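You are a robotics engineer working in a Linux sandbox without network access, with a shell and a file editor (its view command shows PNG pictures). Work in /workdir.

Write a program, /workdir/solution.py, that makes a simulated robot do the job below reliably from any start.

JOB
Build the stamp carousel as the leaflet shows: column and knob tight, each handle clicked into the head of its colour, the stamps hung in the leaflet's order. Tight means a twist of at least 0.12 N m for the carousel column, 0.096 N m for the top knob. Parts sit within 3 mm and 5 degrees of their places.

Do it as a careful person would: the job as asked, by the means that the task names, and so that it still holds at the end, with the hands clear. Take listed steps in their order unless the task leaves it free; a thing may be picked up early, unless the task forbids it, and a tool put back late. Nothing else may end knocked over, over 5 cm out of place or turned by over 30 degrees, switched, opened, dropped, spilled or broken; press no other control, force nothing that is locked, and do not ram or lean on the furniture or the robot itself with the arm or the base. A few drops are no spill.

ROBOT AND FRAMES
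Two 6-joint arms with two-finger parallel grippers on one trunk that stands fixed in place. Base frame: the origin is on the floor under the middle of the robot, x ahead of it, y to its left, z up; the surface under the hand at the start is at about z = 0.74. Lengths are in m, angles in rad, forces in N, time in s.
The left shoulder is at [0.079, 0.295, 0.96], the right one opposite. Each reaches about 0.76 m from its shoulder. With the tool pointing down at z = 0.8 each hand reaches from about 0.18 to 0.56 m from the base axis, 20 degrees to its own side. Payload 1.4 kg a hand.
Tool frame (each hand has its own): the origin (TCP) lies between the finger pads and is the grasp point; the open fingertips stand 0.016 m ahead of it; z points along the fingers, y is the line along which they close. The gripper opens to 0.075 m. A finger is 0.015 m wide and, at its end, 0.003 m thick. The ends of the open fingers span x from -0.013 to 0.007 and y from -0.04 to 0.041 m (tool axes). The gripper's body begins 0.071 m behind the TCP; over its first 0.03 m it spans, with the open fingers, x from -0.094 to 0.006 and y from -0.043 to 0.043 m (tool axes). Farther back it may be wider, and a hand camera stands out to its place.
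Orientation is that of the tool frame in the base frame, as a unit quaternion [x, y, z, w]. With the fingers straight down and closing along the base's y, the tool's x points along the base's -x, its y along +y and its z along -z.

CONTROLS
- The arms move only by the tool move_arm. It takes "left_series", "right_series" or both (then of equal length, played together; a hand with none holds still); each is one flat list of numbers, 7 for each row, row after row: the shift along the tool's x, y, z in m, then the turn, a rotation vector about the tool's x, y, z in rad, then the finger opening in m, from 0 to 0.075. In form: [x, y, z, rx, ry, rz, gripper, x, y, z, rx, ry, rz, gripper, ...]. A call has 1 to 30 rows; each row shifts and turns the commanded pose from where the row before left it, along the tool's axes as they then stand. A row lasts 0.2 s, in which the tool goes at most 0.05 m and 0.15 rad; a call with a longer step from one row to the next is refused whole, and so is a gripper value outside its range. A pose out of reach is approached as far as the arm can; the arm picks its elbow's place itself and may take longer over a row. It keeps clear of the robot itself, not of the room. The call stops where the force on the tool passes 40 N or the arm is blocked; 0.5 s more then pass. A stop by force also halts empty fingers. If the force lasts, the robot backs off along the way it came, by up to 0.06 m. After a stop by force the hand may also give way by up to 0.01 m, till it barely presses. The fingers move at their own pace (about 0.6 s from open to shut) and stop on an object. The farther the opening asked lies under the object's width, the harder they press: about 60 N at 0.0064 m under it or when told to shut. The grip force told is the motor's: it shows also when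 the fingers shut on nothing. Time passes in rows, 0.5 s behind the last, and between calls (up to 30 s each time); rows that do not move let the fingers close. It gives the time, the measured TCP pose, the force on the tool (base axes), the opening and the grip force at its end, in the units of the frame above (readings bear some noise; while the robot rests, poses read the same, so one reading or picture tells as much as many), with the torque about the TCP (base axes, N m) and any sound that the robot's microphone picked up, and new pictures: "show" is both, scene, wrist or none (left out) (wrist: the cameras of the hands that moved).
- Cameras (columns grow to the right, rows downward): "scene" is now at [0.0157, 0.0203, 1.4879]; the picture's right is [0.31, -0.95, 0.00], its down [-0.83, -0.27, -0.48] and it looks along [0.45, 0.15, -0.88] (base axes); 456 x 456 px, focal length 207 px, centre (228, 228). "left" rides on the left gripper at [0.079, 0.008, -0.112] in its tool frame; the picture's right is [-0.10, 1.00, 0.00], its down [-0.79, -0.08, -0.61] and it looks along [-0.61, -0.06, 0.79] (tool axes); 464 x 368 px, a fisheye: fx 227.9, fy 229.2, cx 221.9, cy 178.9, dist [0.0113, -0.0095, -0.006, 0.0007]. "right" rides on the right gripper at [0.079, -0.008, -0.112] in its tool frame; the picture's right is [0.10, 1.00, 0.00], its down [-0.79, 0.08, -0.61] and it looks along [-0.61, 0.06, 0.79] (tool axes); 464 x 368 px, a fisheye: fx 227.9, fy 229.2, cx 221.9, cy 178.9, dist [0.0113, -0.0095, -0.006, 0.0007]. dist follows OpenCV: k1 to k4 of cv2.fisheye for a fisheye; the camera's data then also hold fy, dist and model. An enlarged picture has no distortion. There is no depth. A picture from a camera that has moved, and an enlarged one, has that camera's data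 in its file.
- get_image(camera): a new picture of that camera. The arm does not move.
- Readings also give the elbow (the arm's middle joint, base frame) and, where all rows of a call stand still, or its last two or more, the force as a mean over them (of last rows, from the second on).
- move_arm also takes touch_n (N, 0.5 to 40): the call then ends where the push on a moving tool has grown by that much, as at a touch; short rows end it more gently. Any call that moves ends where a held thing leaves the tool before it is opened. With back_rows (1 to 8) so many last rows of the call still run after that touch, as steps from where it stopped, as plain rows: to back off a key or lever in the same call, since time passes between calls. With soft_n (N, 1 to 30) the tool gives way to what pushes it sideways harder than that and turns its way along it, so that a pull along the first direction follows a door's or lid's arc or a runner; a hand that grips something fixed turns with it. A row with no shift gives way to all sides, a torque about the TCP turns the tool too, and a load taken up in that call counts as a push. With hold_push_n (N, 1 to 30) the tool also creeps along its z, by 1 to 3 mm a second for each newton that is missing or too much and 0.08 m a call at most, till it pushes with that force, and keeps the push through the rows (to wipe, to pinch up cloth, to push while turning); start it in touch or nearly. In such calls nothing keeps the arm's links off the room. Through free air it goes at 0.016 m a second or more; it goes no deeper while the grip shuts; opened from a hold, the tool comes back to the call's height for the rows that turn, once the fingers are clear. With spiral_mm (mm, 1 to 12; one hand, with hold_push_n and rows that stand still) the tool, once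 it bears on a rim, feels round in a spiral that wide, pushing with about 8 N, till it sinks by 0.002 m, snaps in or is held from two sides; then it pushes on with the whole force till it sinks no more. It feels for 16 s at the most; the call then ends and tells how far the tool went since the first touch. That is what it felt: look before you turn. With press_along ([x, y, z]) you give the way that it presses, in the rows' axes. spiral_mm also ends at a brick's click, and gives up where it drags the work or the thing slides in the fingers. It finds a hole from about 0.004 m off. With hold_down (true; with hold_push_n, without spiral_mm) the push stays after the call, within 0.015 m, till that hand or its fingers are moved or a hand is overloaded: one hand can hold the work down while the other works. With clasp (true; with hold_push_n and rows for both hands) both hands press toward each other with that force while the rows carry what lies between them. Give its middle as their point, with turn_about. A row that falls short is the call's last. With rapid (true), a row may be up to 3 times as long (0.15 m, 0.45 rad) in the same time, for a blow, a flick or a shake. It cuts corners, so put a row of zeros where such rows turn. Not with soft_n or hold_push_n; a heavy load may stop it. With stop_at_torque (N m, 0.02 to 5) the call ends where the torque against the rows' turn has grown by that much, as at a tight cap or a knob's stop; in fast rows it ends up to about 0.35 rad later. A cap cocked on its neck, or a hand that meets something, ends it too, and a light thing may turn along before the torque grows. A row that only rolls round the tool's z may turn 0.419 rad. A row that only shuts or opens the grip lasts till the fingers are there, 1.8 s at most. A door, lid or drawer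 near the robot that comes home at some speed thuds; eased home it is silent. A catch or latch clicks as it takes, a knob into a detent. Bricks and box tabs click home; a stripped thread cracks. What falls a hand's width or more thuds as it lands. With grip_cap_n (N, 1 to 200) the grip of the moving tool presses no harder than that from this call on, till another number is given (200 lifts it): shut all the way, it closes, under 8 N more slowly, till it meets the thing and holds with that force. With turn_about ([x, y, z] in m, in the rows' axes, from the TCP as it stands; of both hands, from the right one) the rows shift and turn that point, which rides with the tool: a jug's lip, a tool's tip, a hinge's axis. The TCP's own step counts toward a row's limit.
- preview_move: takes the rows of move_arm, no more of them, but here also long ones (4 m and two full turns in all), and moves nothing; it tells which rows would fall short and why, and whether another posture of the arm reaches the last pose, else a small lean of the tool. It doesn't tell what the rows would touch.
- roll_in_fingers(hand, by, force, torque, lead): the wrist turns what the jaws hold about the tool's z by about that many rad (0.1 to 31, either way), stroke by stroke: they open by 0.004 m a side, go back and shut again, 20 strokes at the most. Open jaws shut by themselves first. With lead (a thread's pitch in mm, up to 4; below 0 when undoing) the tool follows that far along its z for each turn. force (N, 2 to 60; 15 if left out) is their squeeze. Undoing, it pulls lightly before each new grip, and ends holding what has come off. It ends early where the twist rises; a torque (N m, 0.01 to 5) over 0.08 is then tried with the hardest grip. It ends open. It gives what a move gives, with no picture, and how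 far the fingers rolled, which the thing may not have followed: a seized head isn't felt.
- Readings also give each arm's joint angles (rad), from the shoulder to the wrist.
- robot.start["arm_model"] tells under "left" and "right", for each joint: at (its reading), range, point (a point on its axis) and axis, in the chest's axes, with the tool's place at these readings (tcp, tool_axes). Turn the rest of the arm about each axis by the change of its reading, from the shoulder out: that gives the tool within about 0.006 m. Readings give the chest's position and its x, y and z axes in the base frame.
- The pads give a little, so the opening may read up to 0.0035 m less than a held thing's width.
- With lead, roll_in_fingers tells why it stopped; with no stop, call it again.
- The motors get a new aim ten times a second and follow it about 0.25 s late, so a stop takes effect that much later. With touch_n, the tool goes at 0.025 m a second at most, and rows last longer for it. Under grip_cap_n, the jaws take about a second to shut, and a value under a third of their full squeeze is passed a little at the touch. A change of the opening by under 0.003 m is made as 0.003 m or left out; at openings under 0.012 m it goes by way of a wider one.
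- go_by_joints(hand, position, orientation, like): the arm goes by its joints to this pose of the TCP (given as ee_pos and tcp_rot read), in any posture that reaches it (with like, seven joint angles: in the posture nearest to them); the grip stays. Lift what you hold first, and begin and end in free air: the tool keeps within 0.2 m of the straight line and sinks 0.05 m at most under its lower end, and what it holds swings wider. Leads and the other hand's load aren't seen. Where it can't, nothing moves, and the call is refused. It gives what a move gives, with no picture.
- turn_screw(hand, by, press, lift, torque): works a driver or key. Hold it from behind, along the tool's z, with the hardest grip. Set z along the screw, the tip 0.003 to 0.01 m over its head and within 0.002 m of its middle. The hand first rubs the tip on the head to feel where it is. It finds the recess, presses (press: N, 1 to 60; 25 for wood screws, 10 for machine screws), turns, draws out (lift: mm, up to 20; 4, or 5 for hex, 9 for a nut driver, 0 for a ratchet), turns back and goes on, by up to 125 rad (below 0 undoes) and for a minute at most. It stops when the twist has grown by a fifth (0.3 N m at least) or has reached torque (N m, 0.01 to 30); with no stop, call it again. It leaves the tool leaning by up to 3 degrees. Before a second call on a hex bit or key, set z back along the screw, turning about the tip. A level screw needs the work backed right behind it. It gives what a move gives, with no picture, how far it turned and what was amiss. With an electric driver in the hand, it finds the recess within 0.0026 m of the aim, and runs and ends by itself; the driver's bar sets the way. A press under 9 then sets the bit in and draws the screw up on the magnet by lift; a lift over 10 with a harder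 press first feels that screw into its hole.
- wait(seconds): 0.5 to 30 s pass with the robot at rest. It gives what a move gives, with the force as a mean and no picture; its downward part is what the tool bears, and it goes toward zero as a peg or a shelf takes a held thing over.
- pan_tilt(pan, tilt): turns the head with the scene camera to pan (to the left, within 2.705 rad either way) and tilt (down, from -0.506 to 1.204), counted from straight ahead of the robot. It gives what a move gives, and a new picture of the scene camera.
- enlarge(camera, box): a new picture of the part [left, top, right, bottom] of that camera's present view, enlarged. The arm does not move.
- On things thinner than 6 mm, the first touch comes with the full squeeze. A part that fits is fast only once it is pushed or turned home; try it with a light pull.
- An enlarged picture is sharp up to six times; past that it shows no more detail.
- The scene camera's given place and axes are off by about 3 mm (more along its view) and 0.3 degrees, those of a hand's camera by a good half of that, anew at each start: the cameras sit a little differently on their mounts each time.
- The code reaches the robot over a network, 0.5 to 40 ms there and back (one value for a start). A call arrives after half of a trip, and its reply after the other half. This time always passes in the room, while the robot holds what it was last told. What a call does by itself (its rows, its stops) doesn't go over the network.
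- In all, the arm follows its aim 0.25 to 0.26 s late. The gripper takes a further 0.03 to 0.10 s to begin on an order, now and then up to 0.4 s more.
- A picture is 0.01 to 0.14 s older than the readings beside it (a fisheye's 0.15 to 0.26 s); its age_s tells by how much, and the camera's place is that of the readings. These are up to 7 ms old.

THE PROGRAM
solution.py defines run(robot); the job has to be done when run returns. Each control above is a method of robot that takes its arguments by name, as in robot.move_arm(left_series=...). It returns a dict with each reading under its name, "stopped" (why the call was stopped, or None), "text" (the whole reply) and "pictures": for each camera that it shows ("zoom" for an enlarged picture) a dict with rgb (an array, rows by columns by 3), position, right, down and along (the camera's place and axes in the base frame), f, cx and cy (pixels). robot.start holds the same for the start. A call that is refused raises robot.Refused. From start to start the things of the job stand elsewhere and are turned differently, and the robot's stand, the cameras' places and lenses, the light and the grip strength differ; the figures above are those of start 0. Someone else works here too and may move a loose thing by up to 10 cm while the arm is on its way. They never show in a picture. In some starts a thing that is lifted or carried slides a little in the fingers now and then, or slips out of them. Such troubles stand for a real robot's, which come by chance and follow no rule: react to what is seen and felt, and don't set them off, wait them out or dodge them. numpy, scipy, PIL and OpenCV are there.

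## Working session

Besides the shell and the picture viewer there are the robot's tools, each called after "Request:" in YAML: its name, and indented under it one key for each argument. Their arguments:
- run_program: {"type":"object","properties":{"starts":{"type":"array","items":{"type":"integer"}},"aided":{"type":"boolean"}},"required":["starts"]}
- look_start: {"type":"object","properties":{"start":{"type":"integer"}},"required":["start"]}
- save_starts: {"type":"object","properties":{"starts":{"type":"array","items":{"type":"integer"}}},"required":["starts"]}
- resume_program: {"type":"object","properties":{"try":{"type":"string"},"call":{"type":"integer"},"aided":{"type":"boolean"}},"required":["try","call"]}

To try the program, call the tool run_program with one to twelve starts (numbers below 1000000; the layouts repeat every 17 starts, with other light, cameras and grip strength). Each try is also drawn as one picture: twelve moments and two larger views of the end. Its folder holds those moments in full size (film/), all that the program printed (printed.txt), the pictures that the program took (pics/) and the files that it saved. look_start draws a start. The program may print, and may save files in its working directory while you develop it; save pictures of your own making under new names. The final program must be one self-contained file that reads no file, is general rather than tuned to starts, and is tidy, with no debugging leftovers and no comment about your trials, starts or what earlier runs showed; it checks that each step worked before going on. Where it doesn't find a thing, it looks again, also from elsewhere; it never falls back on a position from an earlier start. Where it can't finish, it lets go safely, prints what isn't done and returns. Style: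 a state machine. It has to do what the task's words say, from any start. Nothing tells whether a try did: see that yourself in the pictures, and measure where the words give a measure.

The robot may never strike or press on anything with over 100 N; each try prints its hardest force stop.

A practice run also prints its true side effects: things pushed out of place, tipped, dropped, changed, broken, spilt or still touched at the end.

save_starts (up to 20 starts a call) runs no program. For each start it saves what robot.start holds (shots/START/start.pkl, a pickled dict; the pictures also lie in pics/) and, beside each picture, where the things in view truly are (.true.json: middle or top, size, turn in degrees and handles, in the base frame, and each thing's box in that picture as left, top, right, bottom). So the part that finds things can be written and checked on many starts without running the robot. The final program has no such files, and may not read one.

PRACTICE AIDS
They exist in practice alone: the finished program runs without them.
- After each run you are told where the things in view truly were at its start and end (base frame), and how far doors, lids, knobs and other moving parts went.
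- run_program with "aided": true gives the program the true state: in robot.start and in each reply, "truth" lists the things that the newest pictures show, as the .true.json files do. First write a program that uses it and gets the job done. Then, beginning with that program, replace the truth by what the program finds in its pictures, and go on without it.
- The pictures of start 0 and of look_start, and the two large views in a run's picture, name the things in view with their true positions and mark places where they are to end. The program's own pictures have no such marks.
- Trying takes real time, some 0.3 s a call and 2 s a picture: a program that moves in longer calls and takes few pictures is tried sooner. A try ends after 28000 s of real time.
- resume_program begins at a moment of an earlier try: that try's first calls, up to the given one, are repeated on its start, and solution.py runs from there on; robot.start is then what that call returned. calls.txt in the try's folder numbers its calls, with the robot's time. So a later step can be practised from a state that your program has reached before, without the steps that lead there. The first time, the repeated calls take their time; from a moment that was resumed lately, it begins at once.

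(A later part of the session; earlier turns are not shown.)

```bash
cd /workdir/dev; ls; wc -l src/*.py
```

```text
__pycache__
build.py
calb.py
cds.py
cex.py
cex2.py
cex3.py
cex4.py
chk.py
colb.py
colb2.py
dbg.py
dbg_old.py
ds.py
dv.py
ed.py
ent.py
exp.py
fake.py
fr.py
gst.py
hand.py
kin.py
kin0.py
lay.py
lib.py
park.py
pl.py
prs.py
rect.py
rts.py
sett.py
shapefit.py
shapes.py
slips.py
src
src_old1
summ.py
t.py
t10.py
t11.py
t12.py
t13.py
t14.py
t15.py
t16.py
t17.py
t18.py
t19.py
t2.py
t20.py
t21.py
t22.py
t23.py
t24.py
t25.py
t26.py
t3.py
t4.py
t5.py
t6.py
t7.py
t8.py
t9.py
tq.py
vis.py
wrapper.txt
   201 src/10_geometry.py
   196 src/15_shapes.py
   254 src/20_vision.py
   194 src/25_finding.py
   236 src/30_arm.py
   286 src/35_planning.py
   176 src/40_eyes.py
   329 src/45_hands.py
   368 src/50_job.py
  2240 total
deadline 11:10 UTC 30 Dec
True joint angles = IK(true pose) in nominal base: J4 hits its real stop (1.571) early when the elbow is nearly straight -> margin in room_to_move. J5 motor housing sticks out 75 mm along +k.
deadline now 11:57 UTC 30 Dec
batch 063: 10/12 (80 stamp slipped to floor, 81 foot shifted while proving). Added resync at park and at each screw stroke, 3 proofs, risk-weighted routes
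```

```bash
cd /workdir/dev; cat src/50_job.py
```

```text
# ---------------------------------------------------------------- the job

State = Enum('State', 'LOOK CALIBRATE CHOOSE CLEAR_SITE SLIDE_FOOT MOUNT TIGHTEN JOIN PRESS HANG RECOVER END')

# For the parts of the stand, in the leaflet's order: what each goes onto, the heights on that at which it is clear,
# meets it and is home, and the leans with which it may be held.
MOUNTS = {'column': ('foot', 0.042, 0.0343, 0.022, [0]), 'wheel': ('column', 0.149, 0.13, 0.095, range(-30, 41, 10)),
          'collar': ('column', 0.149, 0.13, 0.119, range(-20, 41, 10)), 'knob': ('column', 0.15, 0.142, 0.13, [0])}

# For the threaded parts: the height at which the thread takes, its pitch and its turns, and the squeeze at which
# the fingers slip a good way over the torque asked for.
THREADS = {'column': (0.027, 0.00125, 4, 50), 'knob': (0.1383, 0.001, 6, 16)}
PROOF_TORQUE = 0.18

# How high over the table the hand must be able to turn, to screw the knob on.
KNOB_GRIP = 0.188

JOIN_LEANS, HANG_LEANS = np.radians([50, 52.5, 55, 57.5, 60]), np.radians(range(-40, 51, 10))
PRESS_LEANS, PRESS_FORCES, FIRM_PUSH = np.radians(range(-30, 41, 10)), (8, 14, 19, 24, 28, 32), 24


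class Job(Hands):
    """The state machine. Each state does one step, checks it and gives the next state; a setback leads to RECOVER."""

    MOST_STEPS, MOST_SETBACKS = 400, 7

    def __init__(self, robot):
        super().__init__(robot)
        self.state, self.left, self.part, self.colour = State.LOOK, self.arms[0], None, None
        self.site, self.tight, self.first_slot = None, set(), None
        self.moves, self.reseats, self.setbacks = Counter(), Counter(), Counter()

    def run(self):
        for _ in range(self.MOST_STEPS):
            if self.state is not State.END:
                self.state = self.step()
        self.let_go()
        print('Not done: ' + ', '.join(self.undone()) if self.undone() else 'The stamp carousel is built.')

    def step(self):
        try:
            return getattr(self, 'on_' + self.state.name.lower())()
        except Exception as trouble:
            print('Setback:', trouble)
            self.setbacks[self.undone()[0] if self.undone() else None] += 1
            return State.RECOVER if max(self.setbacks.values()) < self.MOST_SETBACKS + 4 else State.END

    def undone(self):
        """The names of the parts that are not in their places yet, in the leaflet's order."""
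        names = [*MOUNTS, *(colour + ' stamp' for colour in ORDER)]
        return [name for name in names if name not in self.room.parts or not self.room[name].built
                or name in THREADS and name not in self.tight or self.ill_seated(self.room[name])]

    def ill_seated(self, part):
        if part.shape is not STAMP or self.reseats[part] > 1:
            return False
        return apart(STAMP, part.T, hanging(self.room['wheel'], self.first_slot + ORDER.index(part.colour))) > 0.0023

    def let_go(self):
        """Leave the hands empty and clear of the work, as far as that can be."""
        with suppress(Setback, self.robot.Refused):
            if self.held:
                T = self.arm.T @ self.hold
                room = self.room.gap(shifted(T, -np.arange(0, 0.3, 0.003)[:, None] * UP), skin_balls(self.held.shape), [self.held])
                self.arm.follow(self.arm.line(shifted(self.arm.T, -0.003 * np.argmax(room < 0.001) * UP), partly=True))
                self.release()
            self.use(None)

    # choosing places

    def site_costs(self, P):
        """How much trouble it is to build at each point."""
        room, foot = self.room, self.room['foot'].place
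        out = flat(P - SHOULDER['left'])
        cost = 4 * norm(flat(P - foot)) + 8 * np.maximum(0.26 - P[:, 1], 0) + 40 * np.maximum(np.abs(norm(out) - 0.335) - 0.035, 0)
        for part in room.loose():
            if part.shape is not WHEEL:
                way = np.min([norm(flat(P + t * (foot - P) - end)) for t in np.linspace(0, 1, 9) for end in carry(part.T, part.shape.ends)], 0)
                near = np.minimum(norm(flat(P - part.place)), norm(flat(P + 0.06 * unit(out) - part.place)))
                cost += np.maximum(way < 0.08, (part.shape is not COLUMN) * np.clip((0.16 - near) / 0.04, 0, 1))
        heavy = [room['wheel'].item, room['block'].item]
        on_way = np.min([room.space(flat(P + t * (foot - P)), heavy, [0.002]) for t in np.linspace(0, 1, 9)], 0)
        over = pose(tool_axes(np.arctan2(out[:, 1], out[:, 0])), P + (TABLE + KNOB_GRIP) * UP)
        spare = np.nan_to_num(self.left.room_to_move(self.left.joints_for(over, -1.0)).min(1), nan=-1.0)
        lacks = [min(0.066, room.space(flat(foot), heavy, [0.002]) - 0.001) - on_way,
                 0.13 - room.space(P, [room['leaflet'].item, *room.fences]),
                 min(0.06, room.inland(foot)) - room.inland(P), 0.1 * (0.12 - spare)]
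        return cost + sum((lack > 0) * (5 + 300 * lack) for lack in lacks)

    def ghost(self):
        return CAROUSEL, pose(p=self.site + TABLE * UP)

    def allowed(self, P, clear=0.14):
        """Whether parts may be put at these points: off the foot's way, and neither under nor behind the carousel."""
        if self.site is None:
            return np.ones(len(P), bool)
        return ((beside(P, self.room['foot'].place, self.site) > 0.1) & (norm(P - self.site) > clear)
                & ((beside(P, self.site, 1.25 * self.site) > 0.1) | (clear < 0.14)))

    def in_the_way(self):
        """The loose parts that lie on the foot's way, or that could hardly be taken once the carousel stands."""
        room, found = self.room, []
        sliding = norm(flat(room['foot'].place - self.site)) > 0.012
        for part in room.loose():
            distance = norm(flat(part.place - self.site))
            if part.shape is WHEEL or distance > 0.3 and not sliding:
                continue
            if sliding and beside(carry(part.T, part.shape.skin), room['foot'].place, self.site).min() < 0.067:
                found.append(part)
            elif part.shape is not COLUMN and distance < 0.25 and self.moves[part] < 2:
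                with room.fenced(self.ghost()):
                    grasps = room.grasps(self.arms, part, part.T, LEANS[::2])
                if distance < 0.11 or not grasps or grasps[0][0] < -1.6:
                    found.append(part)
        return found

    def plan_shift(self, part, picks, places, least=-np.inf):
        """The best pair of a rated grasp and a rated place for a part, after its merit."""
        best = least, None, None
        for value, T in places if picks else ():
            if value + (picks[0][0] - 0.4) / 2 > best[0]:
                merit, grasp = self.room.match(picks, part, T, 2 * (best[0] - value))
                if grasp:
                    best = value + merit / 2, grasp, T
        return best

    def shift(self, part, grasp, T):
        self.moves[part] += 1
        self.pick(part, grasp)
        self.put(T)

    def improve(self, part, worth, least):
        """Move a part to, or toward, a place where its worth is more than least; tells whether it did."""
        room, tilt = self.room, part.shape.tilts[0]
        picks = room.grasps(self.arms, part, part.T)
        places = room.places(part, tilt, worth, lambda P: self.allowed(P, 0.1 if part.shape is COLUMN else 0.14))
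        best = self.plan_shift(part, picks, places, least)
        if best[0] < -4.5 and places and places[0][0] > best[0] + 2:
            puts = best_first([entry for _, T in places[:3] for entry in room.grasps(self.arms, part, T)])
            for tilt in {0.0, part.shape.tilts[-1]} & set(part.shape.tilts):
                rest = part.shape.resting(tilt, 0)
                usable = best_first(sorted(puts, key=lambda entry: -entry[0] - entry[1].ease(rest))[:12])
                stops = room.places(part, tilt, lambda: room.match(usable, part, part.T)[0] / 2 + places[0][0] - 1, self.allowed)
                best = max(best, self.plan_shift(part, picks, stops, best[0]), key=lambda entry: entry[0])
        if best[1]:
            self.shift(part, *best[1:])
        return bool(best[1])

    def ready(self, part, puts):
        """The best of these rated grasps with which to take a part; None if it was moved to a better place instead."""
        if not puts:
            raise Setback('no way to put the %s in its place' % part.name)
        merit, grasp = self.room.match(puts, part, part.T)
        least = merit + 0.3 + self.moves[part] / 2
        if least < puts[0][0] - 1.0 and self.improve(part, lambda: self.room.match(puts[:8], part, part.T)[0], least):
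            return None
        if grasp is None:
            raise Setback('no way to take the %s' % part.name)
        return grasp

    def hangs(self, colour):
        """The slot for a stamp, and the rated grasps with which it can be hung there."""
        wheel, stamp = self.room['wheel'], self.room.parts.get(colour + ' stamp') or Part(colour, STAMP, colour)
        if self.first_slot is None:
            out = flat(wheel.place - SHOULDER['left']) @ wheel.T[:3, :3]
            self.first_slot = round(np.arctan2(out[1], out[0]) * 3 / np.pi)
        slot = self.first_slot + ORDER.index(colour)
        return slot, self.room.grasps(self.arms, stamp, hanging(wheel, slot), HANG_LEANS, way_off(wheel, slot))

    def fits(self, head, handle):
        """The rated grasps with which a handle can be stood in its head."""
        return self.room.grasps(self.arms, handle, head.T @ pose(p=PEG_HOME * UP), JOIN_LEANS)

    def presses(self, handle, T):
        """The rated grasps with which a handle that stands at T can be pressed down."""
        return self.room.grasps(self.arms, handle, T, PRESS_LEANS, push=FIRM_PUSH)

    # the states

    def on_look(self):
        self.survey()
        if self.room.ground is None:
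            if sum(part.T is None for part in self.room.parts.values()) > 4:
                raise Setback('too little of the kit is to be seen')
            self.room.stake_out()
        if not all(arm.cal.sightings for arm in self.arms):
            return State.CALIBRATE
        if self.room.missing():
            self.scout()
        return State.CHOOSE

    def on_calibrate(self):
        for arm in self.arms[::-1]:
            if not arm.cal.sightings:
                self.calibrate(arm)
            if not arm.cal.sightings:
                raise Setback('the %s hand cannot tell where it is' % arm.side)
        return State.LOOK

    def on_choose(self):
        room, undone = self.room, self.undone()
        if not undone or self.setbacks[undone[0]] >= self.MOST_SETBACKS:
            return State.END
        name, self.colour = undone[0], undone[0].split()[0]
        needed = [part for part in room.missing() if part.name.startswith(self.colour) or part.shape in (FOOT, WHEEL, BLOCK, LEAFLET)]
        if not self.setbacks[name]:
            room.shunned = []
        if needed:
            needed[0].misses = []
            raise Setback('the %s is nowhere to be seen' % needed[0].name)
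        if name == 'column' and not room[name].built:
            if self.site is None:
                P = np.vstack([flat(room['foot'].place), room.grid()])
                self.site = P[np.argmin(self.site_costs(P) + 0.3 * (np.arange(len(P)) > 0))]
            if self.in_the_way():
                return State.CLEAR_SITE
            if norm(flat(room['foot'].place - self.site)) > 0.012:
                return State.SLIDE_FOOT
        if name in room.parts:
            self.part = room[name]
            return State.HANG if name not in MOUNTS else State.TIGHTEN if self.part.built else State.MOUNT
        head, handle = room.halves(self.colour)
        return State.PRESS if apart(HANDLE, handle.T, head.T @ pose(p=PEG_HOME * UP)) < 0.009 else State.JOIN

    def on_clear_site(self):
        room, best = self.room, (-np.inf, None)
        for part in sorted(self.in_the_way(), key=lambda part: (part.shape is COLUMN, self.moves[part])):
            picks = room.grasps(self.arms, part, part.T)
            leans = JOIN_LEANS[::2] if part.shape is HANDLE else [0.0]
            later = [(0.0, Grasp(arm, part.shape, 0, lean)) for arm in self.arms[:1 + (part.shape in (HEAD, HANDLE))] for lean in leans]
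            plain = [(-1.0, Grasp(arm, part.shape, 0, lean + (part.shape is HANDLE) * np.pi / 2)) for arm in self.arms for lean in (0, 0.5, -0.5)]
            with room.fenced(self.ghost()):
                places = room.places(part, part.shape.tilts[0], lambda: room.match(later + plain, part, part.T)[0], self.allowed)
            best = max(best, (*self.plan_shift(part, picks, places), part), key=lambda entry: entry[0])
            if best[0] > -2.5:
                break
        if best[1]:
            self.shift(best[3], *best[1:3])
        elif not self.improve(part, lambda: room.match(later, part, part.T)[0], -np.inf):
            raise Setback('no way to clear a place for the carousel')
        return State.LOOK

    def on_slide_foot(self):
        room, foot = self.room, self.room['foot']
        stops = [shifted(foot.T, t * flat(self.site - foot.place)) for t in (0, 0.5, 1)]
        grasps = [Grasp(self.left, FOOT, 0, lean) for lean in np.radians(range(-20, 56, 5))]
        merits = np.array([np.min([room.rate(grasp, foot, T) for T in stops], 0) for grasp in grasps])
        if merits.max() == -np.inf:
            raise Setback('no way to slide the foot')
        k, heading = np.unravel_index(merits.argmax(), merits.shape)
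        self.drag(foot, grasps[k], heading, self.site)
        return State.LOOK

    def on_mount(self):
        room, part = self.room, self.part
        base, clear, mouth, seat, leans = MOUNTS[part.name]
        base = room[base]
        grasp = self.ready(part, room.grasps([self.left], part, base.T @ pose(p=seat * UP), np.radians(leans), (clear - seat) * UP))
        if grasp is None:
            return State.LOOK
        self.pick(part, grasp)
        self.enter(base, clear, mouth, seat)
        part.built = True
        if part.name in THREADS:
            self.engage(base, *THREADS[part.name][:2])
            return State.TIGHTEN
        home = any(self.lower(base, seat - 0.001, force) < 0.0035 for force in (1, 3, 5, 8))
        if self.lower(base, seat - 0.006) < 0.0025:
            part.built, self.aloft = False, True
            raise Setback('the %s meets no seat' % part.name)
        self.release(seated(self.arm.T @ self.hold, base.T, seat))
        if self.sight(part, [self.look()]) < 0.5 and not home:
            raise Setback('the %s is not home' % part.name)
        return State.LOOK

    def on_tighten(self):
        part, (base, _, _, seat, _) = self.part, MOUNTS[self.part.name]
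        base = self.room[base]
        if self.held is not part:
            part.T = seated(part.T, base.T, seat)
            self.take(part, Grasp(self.left, part.shape, 0, 0.0))
        self.screw(base, seat, *THREADS[part.name][1:], PROOF_TORQUE)
        self.tight.add(part.name)
        self.release(seated(self.arm.T @ self.hold, base.T, seat))
        return State.LOOK

    def on_join(self):
        room = self.room
        head, handle = room.halves(self.colour)
        hangs, stamp = self.hangs(self.colour)[1][:6], Part('', STAMP, self.colour)
        picks = {(grasp.arm, grasp.grip, grasp.lean): merit for merit, grasp in room.grasps(self.arms, handle, handle.T, JOIN_LEANS)}

        def worth():
            joins = [merit + max(picks.get((grasp.arm, grasp.grip, grasp.lean), -2.2), -2.2)
                     for merit, grasp in self.fits(head, handle)]
            merit = max(joins, default=-np.inf) + max(room.match(hangs, stamp, head.T)[0] - hangs[0][0], -2.6)
            presses = self.presses(handle, shifted(head.T, PEG_HOME * UP + 0.01 * unit(head.place)))
            return merit + min(max((press for press, grasp in presses if grasp.grip < 2), default=-np.inf) + 1.5, 0)

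        if not hangs:
            raise Setback('no way to hang the %s stamp' % self.colour)
        least = worth() + 0.5 + self.moves[head] / 2 if slant(head.T) < 0.2 and head.T[2, 3] < TABLE + 0.003 else -np.inf
        if least < -3.5 and self.improve(head, worth, least):
            return State.LOOK
        grasp = self.ready(handle, self.fits(head, handle))
        if grasp is None:
            return State.LOOK
        self.pick(handle, grasp)
        for arm in self.arms:
            arm.clicked = False
        self.enter(head, PEG_CLEAR, PEG_MEETS, PEG_HOME)
        self.lower(head, PEG_HOME + 0.001, 1.0)
        self.release(head.T @ pose(p=(PEG_HOME + 0.0015) * UP))
        return State.LOOK

    def on_press(self):
        room = self.room
        head, handle = room.halves(self.colour)
        puts = self.hangs(self.colour)[1]
        steep = [(merit, grasp) for merit, grasp in puts if grasp.grip == 0 and abs(grasp.lean) < 0.4]
        onward = room.match(steep, Part('', STAMP, self.colour), head.T, puts[0][0] - 0.9)[1] if steep else None
        grasps = self.presses(handle, handle.T)
        if not (onward or grasps):
            self.moves[head] -= 4
            if self.improve(handle, lambda: 0.0, -np.inf):
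                return State.LOOK
            raise Setback('no way to press the %s home' % handle.name)
        self.take(handle, Grasp(onward.arm, HANDLE, 0, onward.lean, FIRM_PUSH) if onward else grasps[0][1])
        with suppress(Setback):
            for force in PRESS_FORCES:
                if not any(arm.clicked for arm in self.arms):
                    self.lower(head, PEG_HOME, force)
        if not any(arm.clicked for arm in self.arms) and self.setbacks[self.colour + ' stamp'] < 3:
            raise Setback('the %s did not click' % handle.name)
        self.part = self.held = room.join(self.colour)
        self.hold = self.hold @ pose(p=-PEG_HOME * UP)
        if onward:
            self.grasp = onward
            return State.HANG
        self.release(head.T)
        return State.LOOK

    def on_hang(self):
        stamp, wheel = self.part, self.room['wheel']
        slot, puts = self.hangs(self.colour)
        if stamp.built and puts:
            self.reseats[stamp] += 1
            self.take(stamp, puts[0][1])
        else:
            grasp = self.grasp if self.held is stamp else self.ready(stamp, puts)
            if grasp is None:
                return State.LOOK
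            self.pick(stamp, grasp)
            self.hang(wheel, slot)
        self.seat(wheel, slot)
        return State.LOOK

    def on_recover(self):
        if self.arm:
            self.room.shunned += [] if self.has_lost() else [self.arm.T]
            self.get_clear(self.allowed)
        if not self.room['column'].built:
            self.site = None
        return State.LOOK


def run(robot):
    Job(robot).run()
```

```bash
cd /workdir/dev; cat src/45_hands.py; cat src/40_eyes.py
```

```text
# ---------------------------------------------------------------- taking and putting

PARKED = {'left': np.array([0.55, -0.1, 1.75, 1.35, 0, 0]), 'right': np.array([-0.55, -0.1, 1.75, 1.35, 0, 0])}

# Tool poses to look from: x, y (for the left arm), z, heading, lean and sideways lean.
FIRST_LOOKS = ((0.36, 0.3, 0.9, 0, 0, 0), (0.36, 0.15, 0.87, 1.0, 0, 0.3), (0.4, 0.02, 0.9, -1.1, 0.1, -0.2),
               (0.33, 0.12, 0.88, -0.3, -0.25, 0.45), (0.42, 0.12, 0.89, 0, 0.75, 0), (0.38, 0.2, 0.86, -1.3, 0.4, 0))
SECOND_LOOKS = ((0.46, 0.4, 0.95, -1.4, 0, 0), (0.42, 0.12, 0.96, 0.3, 0, 0), (0.47, 0.2, 0.95, -1.2, 0, 0))

# Where a hole is felt for, along the line of sight and across it. A part that misses tends to slide away from the camera.
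FEELING = np.array([(0, 0), (-2, 0), (-0.5, 0), (-4, 0), (2, 0), (-1, 1), (-1, -1), (4, 0)]) / 1000

# The force in N with which a part is borne; the foot is only lightened, to slide easily.
WEIGHTS = {COLUMN: 1.8, WHEEL: 1.2, FOOT: 8.0}


class Hands(Eyes):
    """The skills of which the job is made."""

    def __init__(self, robot):
        super().__init__(robot)
        self.heading, self.aloft, self.way_out = None, False, []

    def use(self, arm):
        """Make this the arm at work. The other is parked."""
        for other in self.arms:
            if other is not arm and np.abs(other.a - PARKED[other.side]).max() > 0.15:
                known = self.room.ground is not None
                other.move(other.paced(self.room.route(other, PARKED[other.side], other.grip) if known else [PARKED[other.side]]))
                other.reset_aim()
        self.arm = arm

    def travel(self, tool, opening=None):
        arm = self.arm
        arm.cal.use(arm.cal.x)
        goal = arm.joints_for(tool, 0.0)
        if np.isnan(goal).any():
            raise Setback('a pose is out of reach of the %s arm' % arm.side)
        self.way_out = []
        if self.held:
            corners = self.room.route(arm, goal, arm.opening, [skin_balls(self.held.shape, self.hold)], [self.held])
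            arm.move(arm.paced(corners, 0.022, 0.1))
        else:
            arm.move(arm.paced(self.room.route(arm, goal, opening or arm.grip)), opening)

    def viewpoints(self, arm, looks):
        """Go to each of these poses that is free, in turn."""
        self.use(arm)
        s = 1 if arm.side == 'left' else -1
        for x, y, z, heading, lean, aside in looks:
            out = np.arctan2(s * y - SHOULDER[arm.side][1], x - SHOULDER[arm.side][0])
            tool = pose(rot(s * aside * bearing(out)) @ tool_axes(out + s * heading, lean), (x, s * y, z))
            if not np.isnan(arm.joints_for(tool)).any() and self.room.gap(tool[None], hand_balls(0.075))[0] > 0.025:
                self.travel(tool, 0.075)
                yield

    def calibrate(self, arm):
        for _ in self.viewpoints(arm, FIRST_LOOKS):
            self.look((40, 40, 20, 20, 12)[min(len(arm.cal.sightings), 4)])

    def survey(self):
        """Bring the whole room up to date with the head's camera."""
        self.use(None)
        plan = self.plan_view(View(self.robot.pan_tilt(pan=0.15, tilt=0.95)['pictures']['scene']))
        self.seek(plan, self.confirm(plan))

    def scout(self):
        """Look for the missing parts with the hands' cameras."""
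        for arm in self.arms:
            for _ in self.viewpoints(arm, SECOND_LOOKS):
                self.seek(self.plan_view(self.look()), self.room.missing())
                if not self.room.missing():
                    return

    def take(self, part, grasp, heading=None):
        """Close the fingers on a part, after a look at it from close by."""
        arm, planned = grasp.arm, part.T
        self.use(arm)
        if heading is None:
            heading = self.room.rate(grasp, part, planned).argmax()
        G, self.grasp = grasp.tool(HEADINGS[heading]), grasp
        self.travel(backed(planned @ G, grasp.back), grasp.opening)
        if self.sight(part, [self.look()]) < (0.4 if part.shape is COLUMN else 0.55):
            part.misses.append(planned)
            raise Setback('the %s is not where it was' % part.name)
        if apart(part.shape, part.T, planned) > 0.004 and self.room.rate(grasp, part, part.T)[heading] < -4:
            raise Setback('the %s lies otherwise than was thought' % part.name)
        tool, tips = part.T @ G, 0.012 * UP
        self.way_out = [backed(tool, grasp.back)]
        above = backed(tool, grasp.back - 0.025)
        arm.move(arm.line(above))
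        arm.settle(above, tips)
        arm.move(arm.line(tool, step=0.004), least=1)
        arm.settle(tool, tips)
        if norm(carry(arm.T, tips) - carry(tool, tips)) > 0.0035:
            raise Setback('the hand is held off the %s' % part.name)
        arm.set_grip(0.0, grip_cap_n=200)
        if abs(arm.opening + 0.0015 - grasp.width) > 0.003:
            if arm.opening < 0.002:
                part.misses.append(part.T)
                part.built = part.shape is FOOT
            raise Setback('the fingers did not close well on the %s' % part.name)
        self.held, self.heading, self.hold = part, heading, inv(arm.T) @ part.T
        at, axis = carry(self.hold, grasp.height * UP), self.hold[:3, 2]
        self.hold = moved(self.hold, np.r_[0, -at[1], 0, swing(axis, unit(axis * [1, 0, 1]))], at)
        part.misses = []

    def pick(self, part, grasp):
        if self.held is not part:
            self.take(part, grasp)
        arm = self.arm
        arm.weight, self.aloft = WEIGHTS.get(part.shape, 0.0), True
        arm.move(arm.line(shifted(arm.T, RISE), step=0.005), least=1)
        self.way_out = []

    def release(self, T=None):
        """Let go of the held part, which is then at T, and draw the hand back."""
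        arm, part = self.arm, self.held
        arm.weight = 0.0
        arm.follow([arm.a], dwell=1)
        part.T = arm.T @ self.hold if T is None else T
        self.held, self.aloft, self.way_out = None, False, [backed(arm.T, self.grasp.back)]
        arm.set_grip(self.grasp.opening, grip_cap_n=200)
        arm.move(arm.line(self.way_out[0], partly=True), least=1)
        self.way_out = []

    def spun(self, goal, way=RISE):
        """The goal for the held part, turned about its own axis as suits the arm best."""
        merit = self.room.rate(self.grasp, self.held, goal, way)
        if merit.max() == -np.inf:
            raise Setback('the %s cannot be put there' % self.held.name)
        return goal @ pose(rot(UP * (HEADINGS[merit.argmax()] - HEADINGS[self.heading])))

    def carry_to(self, T):
        """Bring the held part to the pose T and look at it there."""
        self.travel(T @ inv(self.hold))
        self.way_out = [self.arm.T]
        return self.look()

    def has_slid(self):
        """Whether the part sits in the fingers too far from how it was taken for a fine fit."""
        return apart(self.held.shape, self.hold, inv(self.grasp.tool(HEADINGS[self.heading]))) > 0.012

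    def has_lost(self):
        """Whether the fingers are empty that should be carrying a part."""
        return self.held and self.aloft and self.arm.opening < 0.002

    def put(self, goal, checked=True):
        """Set the held part down on the table."""
        part, arm, goal = self.held, self.arm, self.spun(goal)
        view = self.carry_to(shifted(goal, RISE))
        try:
            self.check_hold([view])
        except Setback:
            if checked:
                raise
        if self.has_slid():
            goal = shifted(part.T, (TABLE - part.shape.lowest(part.T)) * UP)
        arm.follow(arm.line(shifted(goal, -0.001 * UP) @ inv(self.hold), step=0.004))
        self.release(part.shape.laid(arm.T @ self.hold))
        if self.sight(part, [self.look()]) < (0.4 if part.shape is COLUMN else 0.55):
            part.T = None
            raise Setback('the %s did not stay where it was put' % part.name)

    def drag(self, part, grasp, heading, site):
        """Slide a heavy part over the table."""
        self.take(part, grasp, heading)
        arm, start, way = self.arm, self.arm.T, flat(site - part.place)
        arm.weight = WEIGHTS[part.shape]
        arm.follow([arm.a])
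        for share in np.linspace(0, 1, int(norm(way) / 0.03) + 2)[1:]:
            arm.move(arm.line(shifted(start, share * way + 0.001 * UP), step=0.004), least=1, force=2 * unit(way))
        self.release(pose(p=flat(carry(arm.T @ self.hold, self.grasp.height * UP)) + TABLE * UP))
        self.sight(part, [self.look()])

    def height_on(self, base):
        return carry(inv(base.T) @ self.arm.T, self.hold[:3, 3])[2]

    def lower(self, base, height, force=0.0):
        """Move the held part along the axis of another to a height on it, and tell how far over that it stays."""
        arm, now = self.arm, self.arm.T @ self.hold
        goal = turned(now, swing(now[:3, 2], base.T[:3, 2]), now[:3, 3])
        goal[:3, 3] = carry(base.T, height * UP)
        arm.follow(arm.line(goal @ inv(self.hold), self.hold[:3, 3], 0.0025), force=-force * UP)
        return self.height_on(base) - height

    def aim_at(self, base, height):
        """Correct the held part and the part under it, unless the wheel hides that, by a close-up of where they will meet."""
        part, view, box = self.held, self.look(), 0.022 * SQUARE
        views = [view, self.enlarged(view, np.vstack([part.place + box, carry(base.T, (height - 0.02) * UP) + box]))]
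        self.check_hold(views)
        if self.has_slid():
            raise Setback('the %s has slid in the fingers' % part.name)
        if part.shape is not WHEEL and self.sight(base, views) < 0.5:
            base.misses.append(base.T)
            raise Setback('the %s is not where it was' % base.name)
        base.misses = []

    def enter(self, base, clear, mouth, seat, depth=0.004):
        """Bring the held part over another, which it clears, meets and sits on at these heights, and find the way in."""
        arm = self.arm
        self.travel(self.spun(base.T @ pose(p=seat * UP), (clear - seat) * UP) @ pose(p=(clear - seat) * UP) @ inv(self.hold))
        self.way_out = [arm.T]
        for attempt, (along, across) in enumerate(FEELING):
            if attempt % 2 == 0:
                if attempt:
                    self.lower(base, mouth + 0.005)
                self.aim_at(base, clear)
            self.lower(base, mouth + 0.005)
            sight = flat(unit(carry(base.T, mouth * UP) - arm.camera[:3, 3]))
            aside = along * sight + across * np.cross(UP, unit(sight))
            there = arm.take_aim(self.hold[:3, 3], carry(base.T, (mouth - 0.001) * UP) + aside)
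            arm.follow(np.linspace(arm.a, there, 4)[1:])
            if self.lower(base, mouth - depth, 1.0) < depth / 2:
                self.aloft = False
                return
            if 0.001 < self.height_on(base) - mouth < 0.0045:
                self.rehold(base, mouth)
        raise Setback('the %s does not go onto the %s' % (self.held.name, base.name))

    def twist(self, base, to, pitch=0.0, force=0.0):
        """Turn the hand about the axis of a part till the wrist is at an angle; gives the torque that it met."""
        arm, now = self.arm, self.arm.T @ self.hold
        by = arm.cal.x[Calibration.OFFSET][5] + to - arm.a[5]
        turns = np.linspace(0, by, int(abs(by) / 0.13) + 2)[1:, None]
        start = turned(now, swing(now[:3, 2], UP), now[:3, 3])
        poses = pose(rot(turns * UP) @ start[:3, :3], flat(base.place) + (now[2, 3] + pitch * turns / (2 * np.pi)) * UP)
        path = arm.joints_for(poses @ inv(self.hold), 0.0)
        if np.isnan(path).any():
            raise Setback('the hand cannot turn round the %s' % base.name)
        return np.sign(by) * arm.follow(path, force=-force * UP)[0][5] * STIFFNESS[5] / 1.15

    def rehold(self, base, height):
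        """Take it as known that the held part is at this height on another."""
        self.hold = inv(self.arm.T) @ shifted(self.arm.T @ self.hold, (height - self.height_on(base)) * UP)

    def engage(self, base, start, pitch):
        """Press the held part down till it bears on the start of its thread, and turn it in before it is first let go."""
        if not any(self.lower(base, start - beyond, 3.0) > beyond / 2 for beyond in (0.003, 0.008, 0.016)):
            self.held.built = False
            raise Setback('the %s meets no thread' % self.held.name)
        self.rehold(base, start)
        self.twist(base, -1.85, pitch, 2.0)

    def screw(self, base, seat, pitch, turns, squeeze, torque):
        """Turn the held part clockwise, stroke by stroke, till it withstands a torque at two more angles of the wrist.

        The fingers squeeze only so hard that they slip before anything is strained."""
        arm, hold, proofs, strokes = self.arm, self.hold, 0, int(1.7 * turns) + 2
        for stroke in range(strokes + 16):
            start, *stops = ((1.85, 0.9, 0.0, -0.9, -1.85), (-1.0, -1.3), (0.2, -0.1))[proofs]
            height, self.hold, arm.weight = max(self.height_on(base), seat), hold, 0.0
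            arm.set_grip(self.grasp.opening + 0.002, grip_cap_n=200)
            arm.reset_aim()
            self.twist(base, start)
            self.lower(base, height)
            arm.set_grip(0.0, grip_cap_n=min(squeeze * 1.2 ** max(stroke - strokes - proofs, 0), 200))
            if arm.opening < self.grasp.width - 0.005:
                raise Setback('the %s is no longer between the fingers' % self.held.name)
            self.rehold(base, height)
            for stop in stops:
                tight = self.twist(base, stop, pitch, 2.0) > torque
                if tight and proofs == 2:
                    return
                if norm(flat(carry(arm.T @ self.hold, self.grasp.height * UP) - base.place)) > 0.008:
                    raise Setback('the foot has shifted under the %s' % self.held.name)
                if tight:
                    break
            proofs = proofs + 1 if tight else 0
        raise Setback('the %s does not get tight' % self.held.name)

    def hang(self, wheel, slot):
        """Slide the held stamp's neck into a slot of the wheel."""
        arm, stamp = self.arm, self.held
        spin = inv(hanging(wheel, slot)) @ self.spun(hanging(wheel, slot), way_off(wheel, slot))

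        def tool_at(out, up):
            return hanging(wheel, slot, out, up) @ spin @ inv(self.hold)

        self.travel(tool_at(0.1, 0.011))
        self.way_out = [arm.T]
        self.look()
        for _ in range(4):
            arm.move(arm.line(tool_at(0.089, 0.011)))
            view = self.look()
            if self.sight(wheel, [view]) < 0.5:
                raise Setback('the wheel is not where it was')
            self.check_hold([view, self.enlarged(view, stamp.place - 0.03 * UP + 0.03 * SQUARE)])
            if self.has_slid():
                raise Setback('the %s has slid in the fingers' % stamp.name)
            neck = carry(self.hold, 0.04 * UP)
            arm.move(arm.line(tool_at(0.084, 0.011), step=0.003), least=1)
            arm.settle(tool_at(0.084, 0.011), neck)
            arm.follow(arm.line(tool_at(HANG, 0.008), step=0.002))
            if carry(inv(hanging(wheel, slot)) @ arm.T, neck)[0] < 0.006:
                self.way_out.insert(0, arm.T)
                return
        raise Setback('the %s does not go into its slot' % stamp.name)

    def seat(self, wheel, slot):
        """Lower the ball of the held stamp, whose neck is in a slot, onto its place on the wheel."""
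        arm, stamp, neck = self.arm, self.held, carry(self.hold, 0.04 * UP)
        rest = seated(arm.T @ self.hold, hanging(wheel, slot), 0.0)
        over = shifted(rest, 0.005 * UP) @ inv(self.hold)
        arm.follow(arm.line(over, step=0.002))
        arm.settle(over, neck)
        arm.follow(arm.line(shifted(over, -0.006 * UP), step=0.002))
        stamp.built = True
        self.release(shifted(rest, flat(carry(arm.T, neck) - carry(rest, 0.04 * UP))))

    def get_clear(self, allowed):
        """After a setback: back out of whatever the hand was doing, and set down what it still holds."""
        arm, part = self.arm, self.held
        if self.has_lost():
            self.release()
            part.T = None
        elif part and not self.aloft:
            self.release()
        elif not part and self.way_out:
            arm.set_grip(self.grasp.opening)
        while self.way_out:
            arm.follow(arm.line(self.way_out.pop(0), partly=True))
        if self.held:
            self.grasp = Grasp(arm, part.shape, self.grasp.grip, np.arctan2(-self.hold[0, 2], -self.hold[2, 2]))
            places = [(merit - 2 * (k > 0), T) for k, tilt in enumerate(part.shape.tilts)
                      for merit, T in self.room.places(part, tilt, lambda: self.room.rate(self.grasp, part, part.T.copy()).max(), allowed)]
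            if not places:
                raise Setback('no place to set the %s down' % part.name)
            self.put(best_first(places)[0][1], checked=False)
# ---------------------------------------------------------------- keeping track of the table

LEVEL = [0.004, 0.004, 1e-4, 1e-3, 1e-3, 0.08]
SQUARE = np.array([(1, 1, 0), (1, -1, 0), (-1, 1, 0), (-1, -1, 0)])

# The least merit at which a part counts as found in a plan view.
SURE = {COLUMN: 0.28, KNOB: 0.55}


class Eyes:
    """Brings the room up to date from pictures. One arm is at work at a time, and holds one part at the most."""

    def __init__(self, robot):
        self.robot, self.room = robot, Room()
        self.arms = [Arm(robot, side) for side in ('left', 'right')]
        self.arm = self.held = self.grasp = self.hold = None

    def others(self, skip=()):
        if self.held:
            self.held.T = self.arm.T @ self.hold
        return self.room.items(skip)

    def enlarged(self, view, P):
        """An enlarged picture that shows these points."""
        by_hand, uv = view.dist is not None, view.project(P) + 0.5
        half = np.clip(np.ptp(uv, axis=0).max(), view.size[0] / 5.5, view.size.min()) / 2
        middle = np.clip((uv.min(0) + uv.max(0)) / 2, half, view.size - half)
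        box = [float(v) for v in (*(middle - half), *(middle + half))]
        zoom = View(self.robot.enlarge(camera=self.arm.side if by_hand else 'scene', box=box)['pictures']['zoom'])
        zoom.T = view.T @ inv(view.told) @ zoom.told
        if by_hand:
            zoom.mask_hand(self.arm.T, self.arm.opening)
        return zoom

    def plan_view(self, view):
        tiles = [(x, y, 0.75) + 0.15 * SQUARE for x in (0.33, 0.62) for y in (-0.28, -0.02, 0.24, 0.5)]
        if self.room['leaflet'].T is None:
            tiles.append((0.7, 0.15, 0.85) + 0.3 * SQUARE)
        return Plan([view] + [self.enlarged(view, tile) for tile in tiles if view.shows(view.project(tile.mean(0)))])

    def follow_wheel(self, plan):
        """Refine the pose of the wheel, which has play on the column and tips toward the stamps that it bears."""
        wheel, stamps = self.room['wheel'], self.room.hung()
        if stamps:
            M, support, _ = fit([plan], [part.item for part in (wheel, *stamps)], carry(wheel.T, WHEEL.middle),
                                np.repeat([1e-4, 0.05], 3), self.room.items([wheel, *stamps]), (6, 4, 2, 2))
            for part in (wheel, *stamps) if support > 0.5 and slant(M @ wheel.T) < 0.08 else ():
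                part.T = M @ part.T

    def follow_carousel(self, plan):
        """Refine the pose of what is built, and strike off stamps that no longer hang on it."""
        room, foot, stamps = self.room, self.room['foot'], self.room.hung()
        self.follow_wheel(plan)
        if self.sight(foot, [plan]) < 0.5 and self.sight(foot, [plan], 0.11) < 0.5:
            return
        turns = [turned(np.eye(4), UP * k * np.pi / 3, foot.place) for k in range(6)]
        M = max(turns, key=lambda M: sum(plan.shows_bulb(stamp, M @ stamp.T) for stamp in stamps))
        for part in room.group(foot):
            part.T = M @ part.T
        self.follow_wheel(plan)
        for stamp in stamps:
            if plan.shows_bulb(stamp, stamp.T):
                stamp.T = fit([plan], [stamp.item], stamp.place, LEVEL, room.items([stamp]), (6, 4, 2, 2))[0] @ stamp.T
            else:
                stamp.T, stamp.built = None, False

    def confirm(self, plan):
        """The parts that the plan view doesn't show where they were thought to be."""
        room, unseen = self.room, []
        begun = len(room.group(room['foot'])) > 1
        if begun:
            self.follow_carousel(plan)
        for part in room.parts.values():
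            if part.T is None:
                unseen.append(part)
            elif not (part.shape is LEAFLET or part.built and begun):
                others = room.items([part])
                merit, T = plan.judge(*part.item, others, plan.paint_of(part))
                if merit * part.trust(T) < SURE.get(part.shape, 0.5) or plan.stacked(part.shape, T, others)[2, 3] > T[2, 3]:
                    unseen.append(part)
                elif apart(part.shape, T, part.T) > 0.0015 or part.shape is WHEEL:
                    part.T = T
        return unseen

    def paired(self, plan, part):
        """Whether a head or a handle is found with the handle standing in the head, where each hides much of the other."""
        if part.shape not in (HEAD, HANDLE):
            return False
        head, handle = self.room.halves(part.colour)
        merit, T = plan.find(Part('', STAMP, part.colour), self.room.items([head, handle]))
        if merit < 0.57 or slant(T) > 0.1:
            return False
        head.T, handle.T = T, T @ pose(p=(PEG_HOME + 0.001) * UP)
        return True

    def seek(self, plan, parts):
        """Find these parts in a plan view; one that isn't found keeps its pose only if that is out of sight."""
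        room, parts = self.room, [part for part in parts if not self.paired(plan, part)]
        for item in room.items(parts) + room.fences:
            plan.claim(*item)
        while parts:
            others, part = room.items(parts), parts.pop(0)
            holes = [room['block'].T @ pose(p=(x, y, 0.006)) for x, y, _, _ in BLOCK.marks
                     if part.shape is HANDLE and room['block'].T is not None]
            merit, T = plan.find(part, others, holes)
            if merit > SURE.get(part.shape, 0.45):
                part.T = T
                plan.claim(*part.item)
            elif part.T is not None and (plan.hidden(part, others) < 0.15 or part.trust(part.T) < 1):
                part.T = None

    def look(self, reach=0):
        """Take a picture with the hand, and correct the arm by the things that it shows."""
        arm, unfit = self.arm, [self.room['leaflet'], self.room['column'], self.held]
        view = View(arm.picture(), arm.camera)
        view.mask_hand(arm.T, arm.opening)
        anchors, others = self.others(unfit), [part.item for part in unfit if part and part.T is not None]
        support, info, T = locate(view, anchors, others, reach)
        if support < 0.65 and not reach:
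            wide = locate(view, anchors, others, 12)
            support, info, T = wide if wide[0] > support + 0.15 else (support, info, T)
        if support > 0.5:
            arm.cal.learn(arm.q, arm.aim - arm.q, T, info)
            arm.cal.base = T @ inv(arm.camera) @ arm.cal.base
        view.T = arm.camera
        return view

    def sight(self, part, views, reach=0.015):
        """Refine the pose of a part that is at rest, and tell how well the pictures bear it out."""
        group = self.room.group(part)
        plain = [member for member in group if member.shape is not COLUMN and member is not self.held] or group
        others, lead = self.others(plain), max(plain, key=lambda member: member.shape.radius)
        if lead.shape is COLUMN:
            starts = [(0.006, np.linspace(-0.06, 0.06, 13), others, 0.0005)]
        else:
            starts = [None, (reach, np.linspace(-0.5, 0.5, 15), others, max(0.0012, reach / 40))]
        best = 0.3, np.eye(4)
        for start in starts:
            M = search(views, *lead.item, *start)[1] @ inv(lead.T) if start else np.eye(4)
            fine, support, _ = fit(views, [(member.shape, M @ member.T) for member in plain], carry(M, lead.place), LEVEL,
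                                   others, (2, 2) if lead.shape is COLUMN else (6, 4, 2, 2))
            if support > best[0] + 0.1:
                best = support, fine @ M
            if support > 0.72:
                break
        for member in group:
            member.T = best[1] @ member.T
        return best[0]

    def check_hold(self, views):
        """Refine the pose of the held part in the hand. Its depth is kept unless it has clearly slid."""
        part, tool = self.held, self.arm.T
        others, about = self.others([part]), carry(part.T, self.grasp.height * UP)

        def refit(T, depth, tilt):
            M, support, _ = fit(views, [(part.shape, T)], about, [0.003, 0.002, depth, 0.003, tilt, 0.003], others,
                                (10, 8, 5, 3, 2, 2), tool[:3, :3])
            return support, M @ T

        support, T = refit(part.T, 0.002, 0.05)
        if support < 0.7:
            slides = np.array([x * tool[:3, 0] + z * tool[:3, 2] for x in np.linspace(-0.012, 0.012, 25) for z in np.linspace(-0.012, 0.018, 21)])
            tilts = [turned(part.T, tilt * tool[:3, 1], about) for tilt in np.linspace(-0.5, 0.5, 21)]
            matches = np.array([sum(view.match(part.shape, tilted, slides, others) for view in views) for tilted in tilts])
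            k, j = np.unravel_index(matches.argmax(), matches.shape)
            wide = refit(shifted(tilts[k], slides[j]), 0.002, 0.05)
            doubt = 25 * norm(carry(wide[1] @ inv(part.T), about) - about) * (support > 0.4)
            support, T = wide if wide[0] > support + 0.13 + doubt else (support, T)
        M = T @ inv(part.T)
        if abs((carry(M, about) - about) @ tool[:3, 2]) < 0.0018 and norm(rotvec(M[:3, :3])) * part.shape.length < 0.0012:
            kept = refit(part.T, 0.00005, 0.003)
            support, T = kept if kept[0] > support - 0.1 else (support, T)
        if support < 0.35:
            raise Setback('the %s is not in the fingers as it was' % part.name)
        part.T, self.hold = T, inv(tool) @ T
        return support
```

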